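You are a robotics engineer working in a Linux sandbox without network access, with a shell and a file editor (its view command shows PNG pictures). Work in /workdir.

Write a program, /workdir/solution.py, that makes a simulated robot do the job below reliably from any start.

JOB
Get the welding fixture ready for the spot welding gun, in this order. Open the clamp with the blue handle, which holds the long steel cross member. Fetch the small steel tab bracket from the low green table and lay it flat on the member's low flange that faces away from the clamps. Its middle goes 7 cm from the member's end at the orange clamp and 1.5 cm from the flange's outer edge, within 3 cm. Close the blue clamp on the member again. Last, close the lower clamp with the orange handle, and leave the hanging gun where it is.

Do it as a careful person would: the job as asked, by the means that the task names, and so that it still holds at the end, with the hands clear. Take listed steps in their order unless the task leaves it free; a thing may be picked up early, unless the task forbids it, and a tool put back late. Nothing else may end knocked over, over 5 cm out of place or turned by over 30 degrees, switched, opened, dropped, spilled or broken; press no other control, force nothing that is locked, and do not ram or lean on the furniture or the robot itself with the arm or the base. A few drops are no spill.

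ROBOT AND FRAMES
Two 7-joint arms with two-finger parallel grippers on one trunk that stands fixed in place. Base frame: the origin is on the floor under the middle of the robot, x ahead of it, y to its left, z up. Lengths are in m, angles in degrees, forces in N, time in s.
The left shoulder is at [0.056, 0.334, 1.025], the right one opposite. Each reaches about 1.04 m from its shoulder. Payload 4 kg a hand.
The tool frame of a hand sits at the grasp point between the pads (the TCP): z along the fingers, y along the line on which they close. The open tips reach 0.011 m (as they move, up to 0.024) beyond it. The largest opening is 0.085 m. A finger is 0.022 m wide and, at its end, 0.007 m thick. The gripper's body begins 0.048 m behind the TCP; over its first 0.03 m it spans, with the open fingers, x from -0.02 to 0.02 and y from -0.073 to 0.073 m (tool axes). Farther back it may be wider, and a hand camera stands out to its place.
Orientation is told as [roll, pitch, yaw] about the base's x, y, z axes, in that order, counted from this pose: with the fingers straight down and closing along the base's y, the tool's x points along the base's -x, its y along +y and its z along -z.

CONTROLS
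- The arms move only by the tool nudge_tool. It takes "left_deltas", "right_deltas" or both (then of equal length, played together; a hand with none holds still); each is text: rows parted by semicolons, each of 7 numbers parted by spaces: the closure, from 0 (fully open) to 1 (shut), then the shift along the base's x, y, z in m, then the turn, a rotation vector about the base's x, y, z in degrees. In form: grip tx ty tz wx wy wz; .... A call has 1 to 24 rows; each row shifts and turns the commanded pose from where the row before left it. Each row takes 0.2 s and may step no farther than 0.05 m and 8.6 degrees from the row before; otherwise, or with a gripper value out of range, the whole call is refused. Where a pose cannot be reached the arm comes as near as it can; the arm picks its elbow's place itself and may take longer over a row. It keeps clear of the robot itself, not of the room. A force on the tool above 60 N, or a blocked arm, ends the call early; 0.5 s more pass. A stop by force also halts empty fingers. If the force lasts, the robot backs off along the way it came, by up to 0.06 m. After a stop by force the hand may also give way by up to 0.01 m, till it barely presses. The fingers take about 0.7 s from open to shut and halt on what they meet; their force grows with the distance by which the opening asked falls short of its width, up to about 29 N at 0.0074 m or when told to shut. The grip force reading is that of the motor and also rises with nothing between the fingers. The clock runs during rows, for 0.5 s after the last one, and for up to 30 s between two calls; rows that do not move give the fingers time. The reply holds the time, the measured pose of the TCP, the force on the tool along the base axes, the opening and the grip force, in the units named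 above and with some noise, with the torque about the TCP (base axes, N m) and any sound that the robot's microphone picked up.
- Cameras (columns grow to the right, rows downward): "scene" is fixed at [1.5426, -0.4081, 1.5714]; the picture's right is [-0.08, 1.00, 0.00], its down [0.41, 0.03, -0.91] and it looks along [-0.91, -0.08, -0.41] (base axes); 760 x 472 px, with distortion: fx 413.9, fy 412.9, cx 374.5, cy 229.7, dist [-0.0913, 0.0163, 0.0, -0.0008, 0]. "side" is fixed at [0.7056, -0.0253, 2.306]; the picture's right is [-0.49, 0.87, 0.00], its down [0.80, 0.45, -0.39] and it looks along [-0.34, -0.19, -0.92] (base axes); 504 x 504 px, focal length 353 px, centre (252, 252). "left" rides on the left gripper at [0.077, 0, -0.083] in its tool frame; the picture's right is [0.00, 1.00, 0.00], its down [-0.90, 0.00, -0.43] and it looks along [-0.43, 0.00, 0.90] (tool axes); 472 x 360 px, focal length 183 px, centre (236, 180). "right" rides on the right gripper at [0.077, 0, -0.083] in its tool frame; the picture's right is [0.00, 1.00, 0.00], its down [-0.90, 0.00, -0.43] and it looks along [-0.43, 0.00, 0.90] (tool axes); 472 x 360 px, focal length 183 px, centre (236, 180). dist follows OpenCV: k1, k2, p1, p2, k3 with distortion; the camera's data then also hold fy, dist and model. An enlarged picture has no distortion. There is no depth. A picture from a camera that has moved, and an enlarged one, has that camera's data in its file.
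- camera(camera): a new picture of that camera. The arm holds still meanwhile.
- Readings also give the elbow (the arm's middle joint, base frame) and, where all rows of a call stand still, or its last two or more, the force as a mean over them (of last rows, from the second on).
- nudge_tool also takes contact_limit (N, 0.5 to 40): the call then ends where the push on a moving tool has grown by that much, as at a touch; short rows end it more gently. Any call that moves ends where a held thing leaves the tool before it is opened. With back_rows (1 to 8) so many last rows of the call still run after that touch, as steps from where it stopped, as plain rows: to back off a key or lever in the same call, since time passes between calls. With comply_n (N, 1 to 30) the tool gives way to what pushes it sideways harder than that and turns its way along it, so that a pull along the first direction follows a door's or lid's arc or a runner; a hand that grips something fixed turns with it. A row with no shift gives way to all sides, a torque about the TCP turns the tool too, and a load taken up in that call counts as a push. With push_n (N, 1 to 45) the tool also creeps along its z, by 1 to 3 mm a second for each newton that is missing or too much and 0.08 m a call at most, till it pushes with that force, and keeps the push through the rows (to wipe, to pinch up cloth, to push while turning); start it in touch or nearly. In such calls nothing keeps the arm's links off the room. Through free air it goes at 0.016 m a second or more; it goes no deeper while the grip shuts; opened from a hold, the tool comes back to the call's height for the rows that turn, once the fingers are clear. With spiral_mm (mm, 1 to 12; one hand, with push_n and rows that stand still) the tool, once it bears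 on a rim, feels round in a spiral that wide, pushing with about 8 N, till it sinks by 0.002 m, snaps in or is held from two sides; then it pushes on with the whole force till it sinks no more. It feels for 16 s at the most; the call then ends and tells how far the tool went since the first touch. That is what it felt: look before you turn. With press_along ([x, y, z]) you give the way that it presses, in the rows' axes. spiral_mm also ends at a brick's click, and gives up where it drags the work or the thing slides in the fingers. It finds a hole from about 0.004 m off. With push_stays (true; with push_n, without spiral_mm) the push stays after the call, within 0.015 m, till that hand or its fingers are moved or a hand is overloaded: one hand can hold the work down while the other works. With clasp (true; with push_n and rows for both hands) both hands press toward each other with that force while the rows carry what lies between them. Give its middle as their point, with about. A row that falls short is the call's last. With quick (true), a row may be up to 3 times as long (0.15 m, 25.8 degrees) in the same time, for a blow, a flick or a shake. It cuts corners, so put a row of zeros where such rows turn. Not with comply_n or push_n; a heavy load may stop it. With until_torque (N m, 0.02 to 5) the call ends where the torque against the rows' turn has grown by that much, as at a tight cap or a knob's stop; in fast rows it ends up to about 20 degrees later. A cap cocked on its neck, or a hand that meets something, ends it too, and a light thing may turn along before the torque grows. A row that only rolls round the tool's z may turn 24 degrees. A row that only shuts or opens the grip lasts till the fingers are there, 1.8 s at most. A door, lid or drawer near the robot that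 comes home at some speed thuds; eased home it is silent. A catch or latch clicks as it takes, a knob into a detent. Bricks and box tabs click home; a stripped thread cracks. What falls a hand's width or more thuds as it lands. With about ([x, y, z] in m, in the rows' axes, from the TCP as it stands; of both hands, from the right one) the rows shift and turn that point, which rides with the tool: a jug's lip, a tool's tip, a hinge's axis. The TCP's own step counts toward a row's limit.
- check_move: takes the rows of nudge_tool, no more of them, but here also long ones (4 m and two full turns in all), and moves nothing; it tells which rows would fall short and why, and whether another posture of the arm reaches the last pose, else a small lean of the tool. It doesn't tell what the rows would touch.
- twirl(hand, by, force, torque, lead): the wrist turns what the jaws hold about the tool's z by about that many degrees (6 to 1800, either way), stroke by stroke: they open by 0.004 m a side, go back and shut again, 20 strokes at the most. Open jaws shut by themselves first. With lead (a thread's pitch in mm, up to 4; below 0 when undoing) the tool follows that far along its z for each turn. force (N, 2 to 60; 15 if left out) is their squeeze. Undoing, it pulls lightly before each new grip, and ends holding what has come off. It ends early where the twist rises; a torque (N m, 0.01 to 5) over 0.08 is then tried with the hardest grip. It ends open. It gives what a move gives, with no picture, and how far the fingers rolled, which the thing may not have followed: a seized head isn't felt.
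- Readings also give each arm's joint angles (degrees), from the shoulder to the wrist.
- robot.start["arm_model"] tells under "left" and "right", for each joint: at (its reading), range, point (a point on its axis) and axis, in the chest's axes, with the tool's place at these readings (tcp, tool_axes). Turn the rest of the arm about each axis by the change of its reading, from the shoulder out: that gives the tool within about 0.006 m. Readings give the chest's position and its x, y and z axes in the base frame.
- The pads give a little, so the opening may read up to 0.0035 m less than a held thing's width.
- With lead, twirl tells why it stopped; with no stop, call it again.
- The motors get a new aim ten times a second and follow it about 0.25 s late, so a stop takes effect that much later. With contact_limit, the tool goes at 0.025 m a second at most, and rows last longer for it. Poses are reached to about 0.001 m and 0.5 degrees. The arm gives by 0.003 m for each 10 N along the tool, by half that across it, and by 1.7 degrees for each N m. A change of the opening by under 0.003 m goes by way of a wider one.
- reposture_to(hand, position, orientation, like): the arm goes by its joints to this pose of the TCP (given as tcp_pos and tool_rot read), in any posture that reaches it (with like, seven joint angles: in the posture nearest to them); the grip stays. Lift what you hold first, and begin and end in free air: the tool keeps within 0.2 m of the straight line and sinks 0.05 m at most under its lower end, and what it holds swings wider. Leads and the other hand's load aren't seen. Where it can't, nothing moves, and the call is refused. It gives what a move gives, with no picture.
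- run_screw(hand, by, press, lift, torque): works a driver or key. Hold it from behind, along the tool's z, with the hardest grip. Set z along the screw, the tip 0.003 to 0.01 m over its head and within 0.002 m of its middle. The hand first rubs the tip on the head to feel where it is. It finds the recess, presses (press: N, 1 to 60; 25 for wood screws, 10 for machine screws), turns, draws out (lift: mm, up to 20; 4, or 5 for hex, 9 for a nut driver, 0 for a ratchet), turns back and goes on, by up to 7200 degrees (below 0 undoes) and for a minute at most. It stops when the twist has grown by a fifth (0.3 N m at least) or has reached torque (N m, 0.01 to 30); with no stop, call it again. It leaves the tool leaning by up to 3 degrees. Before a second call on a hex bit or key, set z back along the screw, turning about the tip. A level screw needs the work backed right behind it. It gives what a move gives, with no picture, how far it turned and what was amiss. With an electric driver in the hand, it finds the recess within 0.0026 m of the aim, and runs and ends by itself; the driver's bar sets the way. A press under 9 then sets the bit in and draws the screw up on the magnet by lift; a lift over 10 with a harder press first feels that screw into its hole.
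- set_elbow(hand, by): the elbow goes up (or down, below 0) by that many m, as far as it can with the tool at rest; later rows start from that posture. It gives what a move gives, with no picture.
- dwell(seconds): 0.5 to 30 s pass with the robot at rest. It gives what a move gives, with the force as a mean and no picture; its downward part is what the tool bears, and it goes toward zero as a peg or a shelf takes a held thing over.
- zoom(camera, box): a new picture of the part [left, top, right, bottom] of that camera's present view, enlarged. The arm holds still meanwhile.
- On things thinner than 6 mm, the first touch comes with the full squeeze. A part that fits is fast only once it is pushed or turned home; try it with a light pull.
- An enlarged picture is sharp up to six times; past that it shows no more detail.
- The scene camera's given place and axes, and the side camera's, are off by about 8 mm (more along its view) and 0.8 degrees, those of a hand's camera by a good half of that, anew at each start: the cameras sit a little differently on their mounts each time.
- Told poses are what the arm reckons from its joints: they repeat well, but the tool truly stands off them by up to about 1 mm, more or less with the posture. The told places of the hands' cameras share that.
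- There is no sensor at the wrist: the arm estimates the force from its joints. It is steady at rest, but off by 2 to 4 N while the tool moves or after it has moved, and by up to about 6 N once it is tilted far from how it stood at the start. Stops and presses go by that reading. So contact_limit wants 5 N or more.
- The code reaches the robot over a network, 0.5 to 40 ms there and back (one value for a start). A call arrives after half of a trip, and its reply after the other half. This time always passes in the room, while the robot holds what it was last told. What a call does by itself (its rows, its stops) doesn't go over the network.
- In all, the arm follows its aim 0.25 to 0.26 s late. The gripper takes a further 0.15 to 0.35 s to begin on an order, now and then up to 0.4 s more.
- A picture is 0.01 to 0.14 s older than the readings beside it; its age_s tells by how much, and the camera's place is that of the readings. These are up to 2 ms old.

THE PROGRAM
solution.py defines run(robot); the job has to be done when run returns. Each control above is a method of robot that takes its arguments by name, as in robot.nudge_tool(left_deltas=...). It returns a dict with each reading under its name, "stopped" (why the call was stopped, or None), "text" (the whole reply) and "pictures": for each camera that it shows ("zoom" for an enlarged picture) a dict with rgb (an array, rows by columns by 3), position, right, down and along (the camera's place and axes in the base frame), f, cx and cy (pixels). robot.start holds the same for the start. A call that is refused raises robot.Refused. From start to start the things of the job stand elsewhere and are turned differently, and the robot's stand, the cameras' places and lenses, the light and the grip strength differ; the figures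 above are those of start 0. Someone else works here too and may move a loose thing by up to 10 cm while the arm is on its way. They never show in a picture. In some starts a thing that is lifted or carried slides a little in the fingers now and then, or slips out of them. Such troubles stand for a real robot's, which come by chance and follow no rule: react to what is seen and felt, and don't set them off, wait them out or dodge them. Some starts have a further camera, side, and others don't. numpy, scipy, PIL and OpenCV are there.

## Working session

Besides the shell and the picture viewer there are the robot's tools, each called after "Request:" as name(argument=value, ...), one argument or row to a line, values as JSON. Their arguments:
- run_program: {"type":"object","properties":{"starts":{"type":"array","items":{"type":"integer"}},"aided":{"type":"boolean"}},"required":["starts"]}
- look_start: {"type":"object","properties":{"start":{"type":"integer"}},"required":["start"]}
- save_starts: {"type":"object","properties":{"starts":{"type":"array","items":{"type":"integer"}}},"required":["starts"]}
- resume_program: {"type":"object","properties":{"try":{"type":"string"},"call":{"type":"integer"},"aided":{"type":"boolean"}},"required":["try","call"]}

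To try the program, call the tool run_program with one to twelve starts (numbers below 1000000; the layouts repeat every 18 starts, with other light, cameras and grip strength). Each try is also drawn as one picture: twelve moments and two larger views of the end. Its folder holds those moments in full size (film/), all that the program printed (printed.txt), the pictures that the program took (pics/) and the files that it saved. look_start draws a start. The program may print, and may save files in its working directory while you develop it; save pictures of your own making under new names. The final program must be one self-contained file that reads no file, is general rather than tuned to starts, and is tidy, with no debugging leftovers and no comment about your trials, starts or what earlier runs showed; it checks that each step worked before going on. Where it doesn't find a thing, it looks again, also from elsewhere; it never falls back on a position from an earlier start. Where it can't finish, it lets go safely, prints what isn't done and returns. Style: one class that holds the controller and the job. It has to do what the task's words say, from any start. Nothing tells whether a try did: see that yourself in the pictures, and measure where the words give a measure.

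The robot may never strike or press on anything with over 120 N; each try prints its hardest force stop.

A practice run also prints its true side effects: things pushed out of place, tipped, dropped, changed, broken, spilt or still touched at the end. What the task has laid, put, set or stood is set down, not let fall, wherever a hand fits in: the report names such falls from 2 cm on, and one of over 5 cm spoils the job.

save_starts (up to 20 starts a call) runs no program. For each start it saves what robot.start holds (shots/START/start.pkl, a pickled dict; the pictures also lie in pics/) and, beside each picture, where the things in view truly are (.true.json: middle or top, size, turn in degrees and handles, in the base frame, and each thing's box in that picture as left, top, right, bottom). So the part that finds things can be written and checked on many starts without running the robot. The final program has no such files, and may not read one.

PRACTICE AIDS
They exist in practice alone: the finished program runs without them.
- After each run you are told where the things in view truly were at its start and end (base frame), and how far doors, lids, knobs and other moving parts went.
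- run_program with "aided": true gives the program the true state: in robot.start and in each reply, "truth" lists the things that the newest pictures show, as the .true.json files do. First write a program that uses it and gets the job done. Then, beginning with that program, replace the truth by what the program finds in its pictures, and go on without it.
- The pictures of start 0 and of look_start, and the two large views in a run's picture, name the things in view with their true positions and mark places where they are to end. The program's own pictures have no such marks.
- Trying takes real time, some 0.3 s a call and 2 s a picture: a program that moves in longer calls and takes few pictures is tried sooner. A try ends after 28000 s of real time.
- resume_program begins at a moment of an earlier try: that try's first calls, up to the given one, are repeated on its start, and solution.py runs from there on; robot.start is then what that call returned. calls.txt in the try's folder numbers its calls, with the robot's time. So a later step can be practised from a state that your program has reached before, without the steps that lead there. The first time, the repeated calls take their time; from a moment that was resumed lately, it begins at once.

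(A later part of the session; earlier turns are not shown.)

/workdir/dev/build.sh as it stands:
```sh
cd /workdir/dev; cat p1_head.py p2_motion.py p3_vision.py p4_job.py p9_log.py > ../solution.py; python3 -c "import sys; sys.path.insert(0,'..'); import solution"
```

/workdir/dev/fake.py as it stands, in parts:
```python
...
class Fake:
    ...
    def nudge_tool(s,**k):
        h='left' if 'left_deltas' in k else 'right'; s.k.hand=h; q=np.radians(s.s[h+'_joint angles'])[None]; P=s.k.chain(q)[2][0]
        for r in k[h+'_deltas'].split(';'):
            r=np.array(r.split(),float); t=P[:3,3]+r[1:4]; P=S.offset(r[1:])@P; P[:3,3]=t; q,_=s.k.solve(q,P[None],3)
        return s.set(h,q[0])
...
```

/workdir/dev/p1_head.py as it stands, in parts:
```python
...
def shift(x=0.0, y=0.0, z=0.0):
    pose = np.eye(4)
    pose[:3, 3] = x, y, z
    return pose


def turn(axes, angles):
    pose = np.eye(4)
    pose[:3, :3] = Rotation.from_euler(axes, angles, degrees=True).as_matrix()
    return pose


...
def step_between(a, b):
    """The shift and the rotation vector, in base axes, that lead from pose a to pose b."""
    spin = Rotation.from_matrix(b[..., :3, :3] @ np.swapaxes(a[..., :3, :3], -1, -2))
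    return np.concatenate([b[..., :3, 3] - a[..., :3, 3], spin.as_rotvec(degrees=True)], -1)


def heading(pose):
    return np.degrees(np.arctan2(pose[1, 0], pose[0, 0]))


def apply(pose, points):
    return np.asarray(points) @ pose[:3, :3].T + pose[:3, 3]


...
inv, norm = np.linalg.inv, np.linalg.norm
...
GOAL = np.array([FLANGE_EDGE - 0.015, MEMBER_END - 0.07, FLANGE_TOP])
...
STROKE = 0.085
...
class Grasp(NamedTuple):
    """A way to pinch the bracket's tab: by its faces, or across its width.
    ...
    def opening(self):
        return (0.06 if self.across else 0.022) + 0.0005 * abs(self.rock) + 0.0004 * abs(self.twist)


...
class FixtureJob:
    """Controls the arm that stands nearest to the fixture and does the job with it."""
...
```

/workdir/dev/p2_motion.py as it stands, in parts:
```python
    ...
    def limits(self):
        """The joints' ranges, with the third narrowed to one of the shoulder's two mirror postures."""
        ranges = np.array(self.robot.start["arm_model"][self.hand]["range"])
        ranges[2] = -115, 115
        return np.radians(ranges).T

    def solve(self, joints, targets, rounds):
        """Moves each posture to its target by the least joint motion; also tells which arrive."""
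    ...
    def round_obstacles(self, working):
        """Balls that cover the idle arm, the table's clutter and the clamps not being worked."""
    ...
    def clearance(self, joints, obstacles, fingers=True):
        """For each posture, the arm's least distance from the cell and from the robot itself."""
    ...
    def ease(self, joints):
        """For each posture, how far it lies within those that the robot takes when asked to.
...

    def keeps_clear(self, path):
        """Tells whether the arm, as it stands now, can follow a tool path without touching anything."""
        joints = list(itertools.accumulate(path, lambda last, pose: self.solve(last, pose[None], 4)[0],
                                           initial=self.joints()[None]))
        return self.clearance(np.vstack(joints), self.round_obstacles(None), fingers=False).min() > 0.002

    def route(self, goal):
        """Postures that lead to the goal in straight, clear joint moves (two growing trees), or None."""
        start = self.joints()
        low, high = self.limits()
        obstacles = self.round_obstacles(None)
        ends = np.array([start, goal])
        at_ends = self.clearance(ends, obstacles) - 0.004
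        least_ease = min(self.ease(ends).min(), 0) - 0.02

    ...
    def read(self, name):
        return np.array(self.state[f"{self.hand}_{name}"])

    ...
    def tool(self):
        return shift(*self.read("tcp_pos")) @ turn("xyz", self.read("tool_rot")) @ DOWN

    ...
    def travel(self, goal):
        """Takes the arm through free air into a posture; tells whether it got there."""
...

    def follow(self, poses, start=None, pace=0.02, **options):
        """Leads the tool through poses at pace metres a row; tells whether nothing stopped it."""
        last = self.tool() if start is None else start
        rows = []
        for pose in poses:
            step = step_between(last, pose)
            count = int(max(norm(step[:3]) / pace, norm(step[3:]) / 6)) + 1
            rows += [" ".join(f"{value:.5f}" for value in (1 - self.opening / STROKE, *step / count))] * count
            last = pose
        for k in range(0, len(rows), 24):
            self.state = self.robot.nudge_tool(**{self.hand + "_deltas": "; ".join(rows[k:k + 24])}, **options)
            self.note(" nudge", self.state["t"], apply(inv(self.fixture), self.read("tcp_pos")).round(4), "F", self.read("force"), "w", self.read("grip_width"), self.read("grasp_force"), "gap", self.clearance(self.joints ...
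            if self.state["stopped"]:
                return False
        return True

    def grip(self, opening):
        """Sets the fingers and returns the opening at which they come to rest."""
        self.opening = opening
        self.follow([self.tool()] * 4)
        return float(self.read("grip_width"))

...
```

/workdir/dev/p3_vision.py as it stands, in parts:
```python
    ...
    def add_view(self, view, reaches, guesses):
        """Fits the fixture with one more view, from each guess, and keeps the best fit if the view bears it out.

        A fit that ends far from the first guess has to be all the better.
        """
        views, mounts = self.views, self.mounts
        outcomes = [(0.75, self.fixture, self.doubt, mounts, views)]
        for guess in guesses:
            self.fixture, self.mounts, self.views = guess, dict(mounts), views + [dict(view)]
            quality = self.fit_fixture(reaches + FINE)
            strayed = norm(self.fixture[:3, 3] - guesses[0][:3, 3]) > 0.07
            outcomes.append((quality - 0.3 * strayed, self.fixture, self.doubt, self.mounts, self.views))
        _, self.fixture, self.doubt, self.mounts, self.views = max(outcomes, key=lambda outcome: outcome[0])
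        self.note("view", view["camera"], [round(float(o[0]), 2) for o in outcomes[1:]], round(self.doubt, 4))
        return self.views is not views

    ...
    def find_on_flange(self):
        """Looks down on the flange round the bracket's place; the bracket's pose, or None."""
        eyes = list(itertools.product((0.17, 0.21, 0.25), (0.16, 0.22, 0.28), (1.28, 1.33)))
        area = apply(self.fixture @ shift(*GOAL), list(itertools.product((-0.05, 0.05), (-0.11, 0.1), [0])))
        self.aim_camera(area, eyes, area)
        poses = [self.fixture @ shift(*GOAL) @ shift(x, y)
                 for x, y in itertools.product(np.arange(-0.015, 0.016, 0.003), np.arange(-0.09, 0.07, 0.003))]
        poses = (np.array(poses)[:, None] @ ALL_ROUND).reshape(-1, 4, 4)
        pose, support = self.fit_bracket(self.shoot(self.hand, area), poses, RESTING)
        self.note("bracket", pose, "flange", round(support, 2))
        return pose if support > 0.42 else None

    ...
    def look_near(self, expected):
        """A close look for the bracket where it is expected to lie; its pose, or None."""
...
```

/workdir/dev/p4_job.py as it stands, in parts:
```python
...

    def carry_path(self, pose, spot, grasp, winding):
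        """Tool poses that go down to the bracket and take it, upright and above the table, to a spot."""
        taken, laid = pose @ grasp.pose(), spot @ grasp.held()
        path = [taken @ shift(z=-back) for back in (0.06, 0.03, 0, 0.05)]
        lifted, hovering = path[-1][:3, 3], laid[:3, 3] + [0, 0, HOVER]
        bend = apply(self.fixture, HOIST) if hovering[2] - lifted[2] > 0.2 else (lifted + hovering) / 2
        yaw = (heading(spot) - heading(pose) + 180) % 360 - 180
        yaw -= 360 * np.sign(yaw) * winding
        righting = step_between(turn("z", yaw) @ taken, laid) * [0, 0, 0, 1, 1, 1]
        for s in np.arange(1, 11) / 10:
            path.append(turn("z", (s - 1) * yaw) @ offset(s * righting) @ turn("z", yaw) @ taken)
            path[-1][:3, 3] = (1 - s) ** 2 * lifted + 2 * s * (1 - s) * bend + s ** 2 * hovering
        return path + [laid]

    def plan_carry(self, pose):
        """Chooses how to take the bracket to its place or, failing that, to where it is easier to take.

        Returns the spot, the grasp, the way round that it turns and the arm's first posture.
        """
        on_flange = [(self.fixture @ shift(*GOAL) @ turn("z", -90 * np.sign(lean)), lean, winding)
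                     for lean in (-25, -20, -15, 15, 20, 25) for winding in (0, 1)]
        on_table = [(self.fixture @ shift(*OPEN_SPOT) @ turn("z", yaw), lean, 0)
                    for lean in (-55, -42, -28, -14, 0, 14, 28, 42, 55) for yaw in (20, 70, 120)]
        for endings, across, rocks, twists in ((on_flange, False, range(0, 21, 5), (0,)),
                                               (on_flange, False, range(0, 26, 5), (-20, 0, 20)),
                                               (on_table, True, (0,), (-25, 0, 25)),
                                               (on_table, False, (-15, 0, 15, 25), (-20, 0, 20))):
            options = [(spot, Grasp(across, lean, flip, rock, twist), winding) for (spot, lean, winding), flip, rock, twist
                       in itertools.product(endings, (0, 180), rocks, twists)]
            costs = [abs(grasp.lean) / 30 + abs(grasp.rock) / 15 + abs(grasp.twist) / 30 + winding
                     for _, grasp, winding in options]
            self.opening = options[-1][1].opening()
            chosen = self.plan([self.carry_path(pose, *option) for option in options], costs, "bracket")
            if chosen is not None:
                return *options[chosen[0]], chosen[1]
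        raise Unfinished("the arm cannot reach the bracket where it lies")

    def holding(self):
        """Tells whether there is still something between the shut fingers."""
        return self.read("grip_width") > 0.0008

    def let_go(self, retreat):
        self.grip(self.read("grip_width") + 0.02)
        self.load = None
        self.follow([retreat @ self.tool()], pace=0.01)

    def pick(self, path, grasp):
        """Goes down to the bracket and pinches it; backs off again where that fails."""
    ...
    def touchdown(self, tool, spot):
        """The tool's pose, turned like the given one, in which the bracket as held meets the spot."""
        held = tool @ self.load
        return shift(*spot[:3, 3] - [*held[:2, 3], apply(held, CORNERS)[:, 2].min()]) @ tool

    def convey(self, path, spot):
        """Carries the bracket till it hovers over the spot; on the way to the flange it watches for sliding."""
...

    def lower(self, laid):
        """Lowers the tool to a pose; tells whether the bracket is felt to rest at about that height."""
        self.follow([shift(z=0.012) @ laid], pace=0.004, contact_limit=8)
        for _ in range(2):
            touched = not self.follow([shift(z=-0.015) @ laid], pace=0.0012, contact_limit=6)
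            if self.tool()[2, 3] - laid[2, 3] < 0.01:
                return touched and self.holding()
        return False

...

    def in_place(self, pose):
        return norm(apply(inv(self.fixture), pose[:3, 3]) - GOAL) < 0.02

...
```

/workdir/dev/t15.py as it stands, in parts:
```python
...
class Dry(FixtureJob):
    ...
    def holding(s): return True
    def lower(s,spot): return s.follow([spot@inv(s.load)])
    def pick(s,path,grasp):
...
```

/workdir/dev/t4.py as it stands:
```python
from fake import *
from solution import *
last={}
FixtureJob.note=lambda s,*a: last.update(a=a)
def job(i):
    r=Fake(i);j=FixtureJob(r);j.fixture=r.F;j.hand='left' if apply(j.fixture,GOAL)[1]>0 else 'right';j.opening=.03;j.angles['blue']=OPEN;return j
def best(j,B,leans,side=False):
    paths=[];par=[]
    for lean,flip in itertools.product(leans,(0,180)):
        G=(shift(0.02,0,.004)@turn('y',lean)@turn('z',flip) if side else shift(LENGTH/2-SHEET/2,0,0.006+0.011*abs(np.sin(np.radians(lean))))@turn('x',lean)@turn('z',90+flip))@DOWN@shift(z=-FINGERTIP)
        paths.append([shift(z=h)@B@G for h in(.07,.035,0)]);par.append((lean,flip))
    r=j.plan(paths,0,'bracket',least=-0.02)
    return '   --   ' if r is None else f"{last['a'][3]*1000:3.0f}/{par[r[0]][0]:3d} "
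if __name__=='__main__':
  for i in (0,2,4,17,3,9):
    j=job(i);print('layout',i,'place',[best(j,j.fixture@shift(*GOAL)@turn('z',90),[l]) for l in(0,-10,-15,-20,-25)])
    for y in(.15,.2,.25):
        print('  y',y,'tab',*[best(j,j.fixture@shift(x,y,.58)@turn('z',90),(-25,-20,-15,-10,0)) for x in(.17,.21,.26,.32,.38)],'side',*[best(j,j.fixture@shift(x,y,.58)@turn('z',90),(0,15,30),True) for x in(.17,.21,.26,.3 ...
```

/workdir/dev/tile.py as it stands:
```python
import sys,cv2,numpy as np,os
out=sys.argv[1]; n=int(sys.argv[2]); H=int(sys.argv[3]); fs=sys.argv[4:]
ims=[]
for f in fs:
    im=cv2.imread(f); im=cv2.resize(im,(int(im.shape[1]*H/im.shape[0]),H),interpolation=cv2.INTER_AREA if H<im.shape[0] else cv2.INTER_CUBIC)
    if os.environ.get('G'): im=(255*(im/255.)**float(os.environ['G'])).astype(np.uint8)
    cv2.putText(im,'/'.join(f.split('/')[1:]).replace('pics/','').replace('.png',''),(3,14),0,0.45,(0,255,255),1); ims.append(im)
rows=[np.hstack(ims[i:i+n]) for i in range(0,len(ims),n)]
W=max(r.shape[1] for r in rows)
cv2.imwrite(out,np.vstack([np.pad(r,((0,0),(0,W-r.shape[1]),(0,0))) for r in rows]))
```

```bash
cd /workdir/runs; grep -E "^(2[5-9]|3[0-9]|4[0-9]|5[0-9]|6[0-2]) " 023_start49/log.txt | grep -v HOP | sed -E 's/ +/ /g' | cut -c1-330; ls 023_start39/pics | grep png | tr '\n' ' '
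```

```text
25 bracket (array([0.291, 0.201, 0.591]), 135.1, 0.1) [0.03, 0.15, 0.16, 0.2, 0.25, 0.27, 0.31, 0.64] ERR [-1.1 0. -0.3] 135.0 0 AT [0.291 0.201 0.591]
25 plan 240 gap 0.029 slack 0.1 [-19. 86. 26. 22. 144. -88. 165.]
25 pick (False, 15, 0, 5, 0) 0 [0.19 0.13 1.07]
26 nudge 83.3 [0.2523 0.3623 0.7754] F [ 0.1 -0.3 -1. ] w 0.0249 0.2 gap [0.076] []
27 rep 95.6 1.0 [-0. 1. -1. -1. 1. -1. -1.] None
28 bracket (array([0.29 , 0.202, 0.59 ]), 134.6, 0.2) near 0.54 ERR [-2. 0.2 -0.8] 135.0 0 AT [0.291 0.201 0.591]
29 nudge 97.0 [0.3038 0.2402 0.6401] F [ 0.7 -0.3 0.8] w 0.0249 0.0 gap [0.054] []
30 nudge 99.7 [0.296 0.2389 0.6098] F [1.3 0.1 2. ] w 0.0249 0.0 gap [0.052] []
31 nudge 101.6 [0.2959 0.239 0.6097] F [1.3 0.2 1.1] w 0.0025 16.5 gap [0.052] []
32 nudge 103.3 [0.309 0.2427 0.6594] F [ 0. -1.2 -1.2] w 0.0025 16.7 gap [0.058] []
33 nudge 105.3 [0.3157 0.248 0.7643] F [ 0.3 -0.4 0.2] w 0.0025 16.6 gap [0.056] []
34 nudge 111.5 [0.3099 0.2406 0.7712] F [0.9 0.5 0. ] w 0.0025 17.1 gap [0.043] []
35 bracket (array([0.287, 0.213, 0.748]), 114.1, 5.5) in hand 0.71 [0.0, 0.006, -0.005, 3.087, 1.272, 1.056] ERR [-5.8 -2.7 -6.8] 113.0 3 AT [0.293 0.211 0.755]
36 nudge 112.8 [0.3099 0.2406 0.771 ] F [ 0.4 -0.2 -0.3] w 0.0025 16.4 gap [0.043] []
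37 nudge 113.5 [0.3099 0.2406 0.7711] F [ 0.2 -0.3 -0.3] w 0.0025 16.5 gap [0.043] []
38 bracket (array([0.287, 0.213, 0.748]), 115.2, 6.3) in hand 0.72 [0.0, -0.0, 0.0, -0.232, 1.033, 1.019] ERR [-6. -2.3 -6.9] 113.0 3 AT [0.293 0.211 0.755]
39 nudge 114.6 [0.3099 0.2406 0.7711] F [ 0.1 -0.5 0.1] w 0.0025 16.7 gap [0.043] []
40 nudge 115.4 [0.3099 0.2406 0.7711] F [ 0. -0.7 -0.1] w 0.0025 16.8 gap [0.043] []
41 nudge 116.1 [0.3099 0.2406 0.7711] F [-0.1 -0.5 0. ] w 0.0025 16.4 gap [0.043] []
42 nudge 116.8 [0.3099 0.2406 0.7711] F [-0.4 -0.8 -0.4] w 0.0025 16.8 gap [0.043] []
43 nudge 117.5 [0.3099 0.2406 0.7711] F [-0.1 -0.5 -0.4] w 0.0025 16.8 gap [0.043] []
44 nudge 122.8 [0.3099 0.2406 0.7711] F [ 0.6 -0.4 -0.6] w 0.0025 16.7 gap [0.043] []
45 nudge 128.2 [0.3099 0.2406 0.7711] F [ 0.6 -0.9 0. ] w 0.0025 16.2 gap [0.043] []
46 nudge 133.5 [0.3099 0.2406 0.7711] F [ 0.1 -0.6 0.6] w 0.0025 16.6 gap [0.043] []
47 nudge 138.8 [0.3099 0.2406 0.7711] F [ 0.1 -0.8 0.5] w 0.0025 17.1 gap [0.043] []
48 nudge 144.1 [0.3099 0.2406 0.7711] F [-1.3 -0.5 1. ] w 0.0025 16.8 gap [0.043] []
49 nudge 149.4 [0.3099 0.2406 0.7711] F [ 0.2 -0.2 0.3] w 0.0025 17.1 gap [0.043] []
50 nudge 154.8 [0.3099 0.2406 0.7711] F [-0.6 -1.3 1. ] w 0.0025 15.9 gap [0.043] []
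51 nudge 160.1 [0.3099 0.2406 0.7711] F [-0.4 -0.7 1.5] w 0.0025 16.4 gap [0.043] []
52 nudge 165.4 [0.3099 0.2406 0.7711] F [ 0.7 -1.7 1.1] w 0.0025 16.7 gap [0.043] []
53 nudge 170.7 [0.3099 0.2406 0.7711] F [ 0.5 -0.6 0.6] w 0.0025 17.0 gap [0.043] []
54 nudge 176.1 [0.3099 0.2406 0.7711] F [ 0.2 -0.2 0.2] w 0.0025 16.5 gap [0.043] []
55 nudge 181.4 [0.3099 0.2406 0.7711] F [ 0.5 -0.1 -0.1] w 0.0025 16.5 gap [0.043] []
56 nudge 186.7 [0.3099 0.2406 0.7711] F [-0.3 0.2 -0.4] w 0.0025 17.0 gap [0.043] []
57 nudge 187.4 [0.3099 0.2406 0.7711] F [-0.1 -0.5 -0.6] w 0.0025 16.4 gap [0.043] []
58 nudge 189.7 [0.3089 0.2424 0.6592] F [ 0.3 -0.6 0. ] w 0.0025 16.8 gap [0.036] []
59 nudge 192.3 [0.2971 0.2405 0.6218] F [ 0.6 -0.7 0.8] w 0.0025 16.7 gap [0.018] ['the left forearm leant on something, up to 9 N']
60 nudge 195.9 [0.2959 0.2368 0.6095] F [-0.6 1. 0.8] w 0.0025 16.4 gap [0.01] ['the left forearm leant on something, up to 10 N', "stopped in row 16 (left hand): the force on the tool changed by as much as was asked; the commanded pose now lies on the row's line, as far along as the tool got"]
61 nudge 197.7 [0.2955 0.2374 0.6096] F [-0.3 -1.5 -0.2] w 0.0228 0.1 gap [0.01] []
62 nudge 199.6 [0.3117 0.2434 0.6672] F [ 0.4 -1. -0.4] w 0.0228 0.0 gap [0.039] []
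000_left.png 000_right.png 000_scene.png 000_side.png 001_zoom.png 002_zoom.png 006_zoom.png 009_zoom.png 013_zoom.png 029_zoom.png 037_zoom.png 042_zoom.png 050_zoom.png 053_zoom.png 069_zoom.png 073_zoom.png 080_zoom.png 083_zoom.png 096_zoom.png 101_zoom.png 108_zoom.png 110_zoom.png 125_zoom.png 129_zoom.png 136_zoom.png 138_zoom.png 144_zoom.png 159_zoom.png 172_zoom.png 175_zoom.png 177_zoom.png 
```

```bash
cd /workdir/runs; grep -E "^(3[3-9]|4[0-9]|11[0-5]) " 023_start39/log.txt | grep -v HOP | sed -E 's/ +/ /g' | cut -c1-170; grep view 023_start39/log.txt; grep -E "^(3[1-7]) " 023_start40/log.txt | grep -v HOP | sed -E 's/ +/ /g' | cut -c1-250
```

```text
33 bracket (array([0.353, 0.207, 0.59 ]), 134.3, 0.3) near 0.64 ERR [-2.6 0.5 1.3] 135.0 0 AT [0.354 0.205 0.589]
34 nudge 78.5 [0.3383 0.2501 0.6381] F [-1.6 1.3 1.1] w 0.0268 0.1 gap [0.06] []
35 nudge 81.0 [0.3466 0.2464 0.611 ] F [-1.8 0.3 0. ] w 0.0268 0.0 gap [0.055] []
36 nudge 82.9 [0.3466 0.2467 0.6119] F [-1.4 0.2 -0.6] w 0.0023 15.9 gap [0.059] []
37 nudge 84.5 [0.3334 0.2539 0.6582] F [-0.6 0.5 -1.9] w 0.0023 15.6 gap [0.051] []
38 nudge 89.2 [0.2717 0.2202 1.0996] F [-0.6 0.5 -1.6] w 0.0023 15.5 gap [0.062] []
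39 bracket (array([0.278, 0.185, 1.072]), 133.1, 14.4) in hand 0.7 [0.001, 0.002, -0.009, 14.543, -2.322, -0.953] ERR [ 0.3 -1. -5.6] 134.0 3 AT [0.279 0.186 1.078]
40 nudge 91.9 [0.1869 0.1631 1.1437] F [ 0.1 0.6 -1.2] w 0.0023 15.9 gap [0.066] []
41 bracket (array([0.194, 0.13 , 1.114]), 133.7, 16.6) in hand 0.64 [-0.0, -0.0, 0.0, 1.926, 1.218, 0.108] ERR [-0.3 0.3 -5.6] 135.0 0 AT [0.194 0.129 1.12 ]
42 nudge 93.9 [0.1864 0.1627 1.1245] F [-0.1 1.1 0.4] w 0.0023 15.5 gap [0.049] []
43 nudge 99.0 [0.1862 0.1627 1.0995] F [1.2 0.1 2.9] w 0.0023 16.3 gap [0.023] []
44 nudge 104.4 [0.3249 0.254 0.946 ] F [-0.1 0.7 -0.2] w 0.0023 16.2 gap [0.042] []
45 nudge 109.2 [0.3336 0.254 0.656 ] F [-1.3 -0.3 -0.3] w 0.0023 15.1 gap [0.051] []
46 nudge 111.7 [0.3465 0.2453 0.6225] F [-0.5 -0.1 -1.4] w 0.0023 15.3 gap [0.069] []
47 nudge 115.3 [0.3466 0.2463 0.6117] F [-1.6 -0.1 0.5] w 0.0023 15.3 gap [0.059] ["stopped in row 15 (left hand): the force on the tool changed by as much as was asked; 
48 nudge 117.0 [0.3467 0.2462 0.6118] F [-1.4 0.2 -0.9] w 0.0221 0.0 gap [0.057] []
49 nudge 118.7 [0.3308 0.2562 0.6685] F [-1.3 0.5 -1.1] w 0.0221 0.1 gap [0.049] []
110 nudge 263.7 [0.1854 0.1628 1.1407] F [-0.7 1.5 -1.5] w 0.0023 15.0 gap [0.063] []
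111 bracket (array([0.192, 0.13 , 1.113]), 134.1, 11.4) in hand 0.63 [0.0, 0.0, 0.0, -0.607, 0.273, 0.141] ERR [-1. 0.2 -6.1] 134.0 1 AT [0.193 0.129 1.119]
112 nudge 265.7 [0.1854 0.1629 1.1223] F [-0.6 0.6 -1.1] w 0.0023 14.9 gap [0.046] []
113 nudge 271.1 [0.1846 0.1632 1.0985] F [-0.7 1.6 0.8] w 0.0023 15.2 gap [0.022] ["stopped in row 23 (left hand): the force on the tool changed by as much as was asked; 
114 nudge 272.8 [0.1846 0.1632 1.0986] F [-1.1 1.9 0. ] w 0.0221 0.1 gap [0.022] []
115 nudge 274.5 [0.1851 0.1633 1.1477] F [-0.8 0.5 -0.8] w 0.0221 0.1 gap [0.068] []
1 view scene [1.35, 1.35, 1.35, 1.35, 1.35, 1.35] 0.0217 ERR [ 1.2 16.8 -0.4] -0.88 mount [-0.  -1.4 -0.5 -0.2 -0.   0. ]
2 view side [1.49] 0.0118 ERR [2.7 4.8 1.8] -0.21 mount [1.2 1.2 9.1 0.3 0.  0.4]
5 view left [1.41] 0.0069 ERR [-9.   3.8  3.6] -0.39 mount [ 1.7  1.6  5.5 -0.1  0.  -0.5]
8 view left [1.5] 0.0048 ERR [-10.1   3.6   1.6] -0.51 mount [ 2.6 -0.3  6.1 -0.1 -0.1 -0.4]
11 view left [1.43] 0.002 ERR [-2.3  0.2  1.9] -0.69 mount [ 0.4  4.1 13.1  0.  -0.3 -0.3]
31 bracket (array([0.296, 0.193, 0.591]), 89.8, 0.2) near 0.63 ERR [ 0.8 -1. -2.6] 90.0 0 AT [0.295 0.194 0.593]
32 nudge 81.2 [0.2778 0.2363 0.6395] F [-0.1 1.2 0.5] w 0.0276 0.1 gap [0.044] []
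33 nudge 83.7 [0.2875 0.2318 0.612 ] F [-1.1 0.7 2.3] w 0.0276 0.1 gap [0.033] []
34 nudge 85.4 [0.2875 0.2317 0.612 ] F [-1.7 0.5 1.1] w 0.0 24.1 gap [0.033] []
35 nudge 87.1 [0.2875 0.2317 0.612 ] F [-1.3 0.5 0.8] w 0.0267 0.0 gap [0.033] []
36 nudge 88.2 [0.267 0.2412 0.6674] F [0.7 0.7 1.3] w 0.0267 0.1 gap [0.03] []
36 plan 239 gap 0.045 slack 0.35 [ 24. 69. 23. 45. 1. 66. -106.]
37 rep 90.3 1.0 [-1. -1. -2. -0. 2. -1. -1.] None
```

```bash
cd /workdir/runs; grep -nE "^ *(3[3-9]|4[0-5])\b" 023_start49/calls.txt | cut -c1-260; cd ../dev; cat > /tmp/a.py <<'EOF'
import sys; sys.path.insert(0,'/workdir/dev')
from t4 import *
np.set_printoptions(suppress=True,linewidth=200)
j=job(49); print(j.robot.start['arm_model']['left']['range'])
pose=j.fixture@shift(.29,.202,.58)@turn('z',89.6); spot=j.fixture@shift(*GOAL)@turn('z',-90)
path=j.carry_path(pose,spot,Grasp(False,15,0,5,0),0)
q=np.radians([[-19,86,26,22,144,-88,165]])
for p in path:
    q,ok=j.solve(q,p[None],5); print(apply(inv(j.fixture),p[:3,3]).round(3),np.degrees(q[0]).round(),ok,j.clearance(q,j.round_obstacles(None),False).round(3),j.ease(q).round(3))
EOF
python3 /tmp/a.py
```

```text
33:33 105.3 s nudge_tool
34:34 111.5 s nudge_tool
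35:35 111.6 s zoom
36:36 112.8 s nudge_tool
37:37 113.5 s nudge_tool
38:38 113.5 s zoom
39:39 114.6 s nudge_tool
40:40 115.4 s nudge_tool
41:41 116.1 s nudge_tool
42:42 116.8 s nudge_tool
43:43 117.5 s nudge_tool
44:44 122.8 s nudge_tool
45:45 128.2 s nudge_tool
[[-175.0, 175.0], [-126.0, 126.0], [-175.0, 175.0], [2.0, 145.0], [-175.0, 175.0], [-117.0, 117.0], [-175.0, 175.0]]
[0.312 0.243 0.669] [-19.  86.  26.  22. 144. -88. 166.] [ True] [0.061] [0.025]
[0.304 0.241 0.64 ] [-18.  87.  26.  25. 144. -84. 167.] [ True] [0.054] [0.028]
[0.296 0.238 0.611] [-17.  89.  25.  27. 144. -81. 167.] [ True] [0.043] [0.029]
[0.309 0.242 0.659] [-18.  86.  26.  23. 144. -86. 166.] [ True] [0.06] [0.026]
[0.317 0.248 0.754] [ -21.   87.   26.    1.  148. -107.  174.] [ True] [0.062] [0.]
[0.321 0.249 0.838] [ -22.   86.   30.  -14.  148. -121.  187.] [False] [0.057] [-0.061]
[0.319 0.245 0.912] [ -13.   70.   37.   15.  151. -112.  214.] [False] [0.037] [0.012]
[0.314 0.237 0.975] [ -19.   75.   39.  -14.  148. -129.  222.] [False] [0.021] [-0.055]
[0.303 0.225 1.027] [  -7.   61.   49.   15.  151. -116.  250.] [False] [0.022] [0.005]
[0.288 0.208 1.069] [ -14.   66.   48.  -14.  144. -130.  256.] [False] [0.04] [-0.049]
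[0.269 0.187 1.1  ] [  -0.   56.   58.   11.  145. -117.  281.] [False] [0.051] [-0.]
[0.245 0.161 1.12 ] [  -4.   58.   55.   -5.  141. -122.  288.] [False] [0.044] [-0.013]
[0.217 0.131 1.13 ] [  -5.   60.   51.  -17.  136. -125.  296.] [ True] [0.054] [-0.025]
[0.184 0.096 1.129] [  -6.   63.   48.  -30.  132. -127.  302.] [ True] [0.034] [-0.044]
[0.184 0.096 1.099] [  -9.   67.   46.  -39.  130. -129.  298.] [ True] [0.03] [-0.073]
```

```bash
cd /workdir/dev; python3 - <<'EOF'
s=open('p4_job.py').read()
def rep(a,b):
    global s
    assert s.count(a)==1,a
    s=s.replace(a,b)
rep('''    def carry_path(self, pose, spot, grasp, winding):
        """Tool poses that go down to the bracket and take it, upright and above the table, to a spot."""
''','''    def carry_path(self, pose, spot, grasp, yaw):
        """Tool poses that go down to the bracket and take it to a spot, turning it by about yaw."""
''')
rep('''        yaw = (heading(spot) - heading(pose) + 180) % 360 - 180
        yaw -= 360 * np.sign(yaw) * winding
''','''        yaw += (heading(spot) - heading(pose) - yaw + 180) % 360 - 180
''')
rep("the way round that it turns and","the turn on the way and")
rep('''-90 * np.sign(lean)), lean, winding)
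                     for lean in (-25, -20, -15, 15, 20, 25) for winding in (0, 1)]''','''-90 * np.sign(lean)), lean)
                     for lean in (-25, -20, -15, 15, 20, 25)]''')
rep('''turn("z", yaw), lean, 0)''','''turn("z", yaw), lean)''')
rep('''            options = [(spot, Grasp(across, lean, flip, rock, twist), winding) for (spot, lean, winding), flip, rock, twist
                       in itertools.product(endings, (0, 180), rocks, twists)]
            costs = [abs(grasp.lean) / 30 + abs(grasp.rock) / 15 + abs(grasp.twist) / 30 + winding
                     for _, grasp, winding in options]
''','''            options = [(spot, Grasp(across, lean, flip, rock, twist), yaw)
                       for (spot, lean), flip, rock, twist in itertools.product(endings, (0, 180), rocks, twists)
                       for yaw in (heading(spot) - heading(pose)) % 360 - np.array([0, 360]) if abs(yaw) < 270]
            costs = [abs(grasp.lean) / 30 + abs(grasp.rock) / 15 + abs(grasp.twist) / 30 + abs(yaw) / 200
                     for _, grasp, yaw in options]
''')
a=s.index("    def lower(self"); b=s.index("    def in_place(")
s=s[:a]+'''    def lower(self, tool, spot):
        """Lowers the bracket onto a spot; tells whether it is felt to rest there.

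        It lands no lower than with the tool in the given pose, and higher where it has slid.
        """
        laid = self.touchdown(tool, spot)
        deepest = shift(z=min(tool[2, 3] - laid[2, 3], 0) - 0.015) @ laid
        self.follow([shift(z=0.012) @ laid], pace=0.004, contact_limit=8)
        for _ in range(2):
            self.follow([deepest], pace=0.0012, contact_limit=6)
            if self.tool()[2, 3] - laid[2, 3] < 0.01:
                return bool(self.state["stopped"]) and self.holding()
        return False

    def put_back(self, path, pose, posture):
        """Frees the fingers; a bracket that they still hold first goes back to where it was taken."""
        if self.holding():
            nearest = norm(step_between(np.array(path[:-1]), self.tool())[:, :3], axis=1).argmin()
            back = path[nearest:2:-1]
            if not (self.can_follow(back + path[2:3]) and self.follow(back, pace=0.015)):
                self.travel(posture)
            self.lower(path[2], pose)
            self.let_go(path[0] @ inv(path[2]))
        self.grip(0.05)
        self.load = None

    def carry_bracket(self, pose):
        """Picks the bracket up and lays it down elsewhere; where it is then seen to lie, or None."""
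        spot, grasp, yaw, posture = self.plan_carry(pose)
        self.note("pick", tuple(grasp), round(yaw), apply(inv(self.fixture), spot[:3, 3]).round(2))
        self.grip(grasp.opening())
        pose = self.look_near(pose) if self.travel(posture) else None
        if pose is None:
            return None
        path = self.carry_path(pose, spot, grasp, yaw)
        if not self.can_follow(path):
            self.note("MARK not clear")
            return pose
        try:
            if self.pick(path, grasp) and self.convey(path, spot) and self.lower(path[-1], spot):
                self.let_go(shift(z=0.05))
                return self.look_near(spot)
        finally:
            if self.load is not None:
                self.note("MARK put back", self.holding())
                self.put_back(path, pose, posture)
        return None

'''+s[b:]
open('p4_job.py','w').write(s)

s=open('p2_motion.py').read()
a=s.index("    def keeps_clear("); b=s.index("    def route(")
s=s[:a]+'''    def can_follow(self, path):
        """Tells whether the arm, as it stands now, can follow a tool path without touching anything."""
        low, high = self.limits()
        joints = np.vstack(list(itertools.accumulate(path, lambda last, pose: self.solve(last, pose[None], 4)[0],
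                                                     initial=self.joints()[None])))
        return (((low < joints) & (joints < high)).all()
                and self.clearance(joints, self.round_obstacles(None), fingers=False).min() > 0.002)

'''+s[b:]
a=s.index("    def follow("); b=s.index("    def grip(")
note=[l for l in s[a:b].split("\n") if "self.note" in l][0]
s=s[:a]+'''    def follow(self, poses, start=None, pace=0.02, **options):
        """Leads the tool through poses at pace metres a row; tells whether it got through without a stop."""
        start = self.tool() if start is None else start
        rows = []
        for step in map(step_between, [start, *poses], poses):
            count = int(max(norm(step[:3]) / pace, norm(step[3:]) / 6)) + 1
            rows += [(1 - self.opening / STROKE, *step / count)] * count
        for k in range(0, len(rows), 24):
            text = "; ".join(" ".join(f"{value:.5f}" for value in row) for row in rows[k:k + 24])
            self.state = self.robot.nudge_tool(**{self.hand + "_deltas": text}, **options)
'''+note+'''
            aim = start[:3, 3] + np.sum(rows[:k + 24], 0)[1:4]
            if self.state["stopped"] or norm(self.read("tcp_pos") - aim) > 0.03:
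                self.note("" if self.state["stopped"] else "MARK short")
                return False
        return True

'''+s[b:]
open('p2_motion.py','w').write(s)
s=open('p3_vision.py').read()
rep('''round(support, 2))
        return pose if support > 0.45 else None''','''round(support, 2))
        return pose if support > 0.42 else None''')
open('p3_vision.py','w').write(s)
s=open('t15.py').read()
rep("def lower(s,spot): return","def lower(s,tool,spot): return")
open('t15.py','w').write(s)
EOF
sh build.sh; (python3 t15.py 1 49 39 0 4 &  python3 t15.py 1 17 9 38 46; wait) | cut -c1-330; cd ../runs; G=0.7 python3 ../dev/tile.py /tmp/a.png 2 420 023_start39/pics/050_zoom.png 023_start39/pics/053_zoom.png
```

```text
49 1 19s hops 21 len [1.8, 0.9, 3.5, 2.2, 3.6, 2.3, 3.0, 1.5, 1.3, 5.9] gap [45, 45, 45, 45, 45, 28, 44, 45, 45] ['88(-90,48,48,0)', '0(-105,88,88,0)', '0(0,45,-60,0)']
17 1 28s hops 33 len [2.6, 3.8, 3.7, 3.5, 5.9, 3.2, 1.5, 4.6, 2.4, 2.7, 6.4] gap [38, 45, 45, 39, 45, 45, 16, 43, 28, 45] ['44(-90,75,88,180)', 'open again', '88(-105,35,62,0)', '0(-105,88,88,0)', '0(-30,20,-60,0)']
39 1 16s hops 21 len [1.8, 0.9, 3.5, 2.2, 3.6, 1.8, 3.0, 1.5, 1.2, 6.4] gap [45, 45, 45, 45, 45, 26, 44, 45, 45] ['88(-90,48,48,0)', '0(-105,88,88,0)', '0(0,45,-60,0)']
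9 1 16s hops 21 len [1.3, 4.5, 2.5, 3.2, 5.0, 1.9, 3.7, 2.1, 2.4, 1.4] gap [45, 45, 45, 45, 45, 14, 45, 45, 45] ['88(-90,48,35,0)', '0(-90,48,35,0)', '0(0,45,-60,180)']
0 1 11s hops 18 len [0.7, 2.4, 2.3, 2.4, 2.7, 1.4, 2.8, 1.5, 1.2, 2.6] gap [45, 45, 45, 45, 45, 22, 45, 45, 45] ['88(-105,75,75,180)', '0(-105,75,75,180)', '0(0,45,-60,180)']
38 1 13s hops 18 len [1.0, 2.8, 3.1, 4.6, 2.7, 2.5, 3.1, 1.5, 1.3, 2.4] gap [45, 45, 45, 45, 45, 23, 45, 45, 45] ['88(-105,75,75,180)', '0(-105,75,75,180)', '0(0,45,-60,180)']
4 1 13s hops 18 len [2.4, 3.8, 1.0, 2.8, 2.6, 3.8, 4.0, 1.5, 1.4, 3.4] gap [45, 45, 45, 45, 45, 20, 45, 45, 45] ['88(-90,75,75,180)', '0(-90,75,75,180)', '0(0,45,-60,180)']
46 1 10s hops 14 len [1.0, 2.8, 3.1, 4.6, 2.8, 1.4, 2.3, 1.5, 1.3, 2.3] gap [45, 45, 45, 45, 45, 11, 45, 45, 45] ['88(-105,75,75,180)', '0(-105,75,75,180)', '0(0,45,-60,180)']
```

View /tmp/a.png

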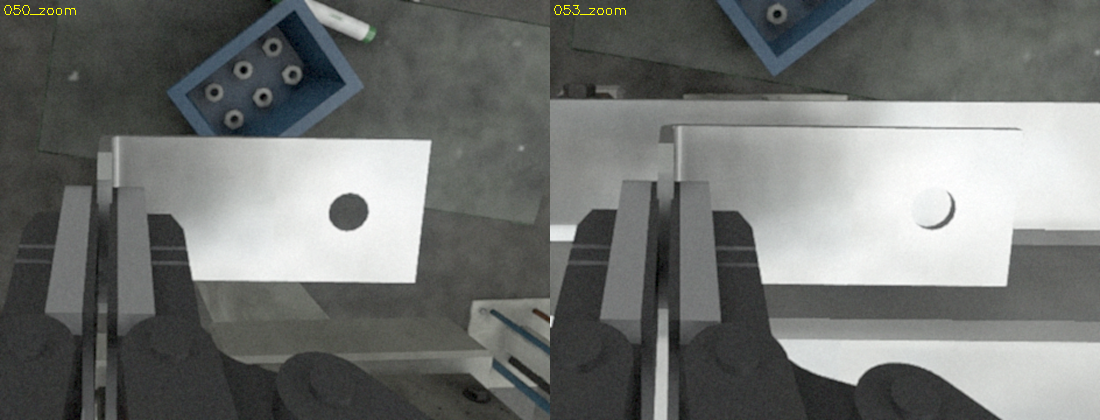

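```bash
cd /workdir/dev; cat >> p9_log.py <<'EOF'
import pickle as _pk
_shoot = FixtureJob.shoot
def _shot(self, *a, **k):
    import sys
    v = _shoot(self, *a, **k); who = sys._getframe(1).f_code.co_name
    if self.hand and who in ('look_in_hand', 'look_near', 'find_on_table', 'find_on_flange', 'set_clamp'):
        d = dict(pic={k: v[k] for k in ('rgb', 'position', 'right', 'down', 'along', 'f', 'cx', 'cy')}, hand=self.hand, tool=self.tool(), load=self.load, fixture=self.fixture, mounts=self.mounts, T=self.robot.T, angles=self.angles, expected=sys._getframe(1).f_locals.get('expected'))
        _pk.dump(d, open(f'{who}_{self.robot.n:03d}.pkl', 'wb'))
    return v
FixtureJob.shoot = _shot
EOF
sh build.sh
```

```text
(no output)
```

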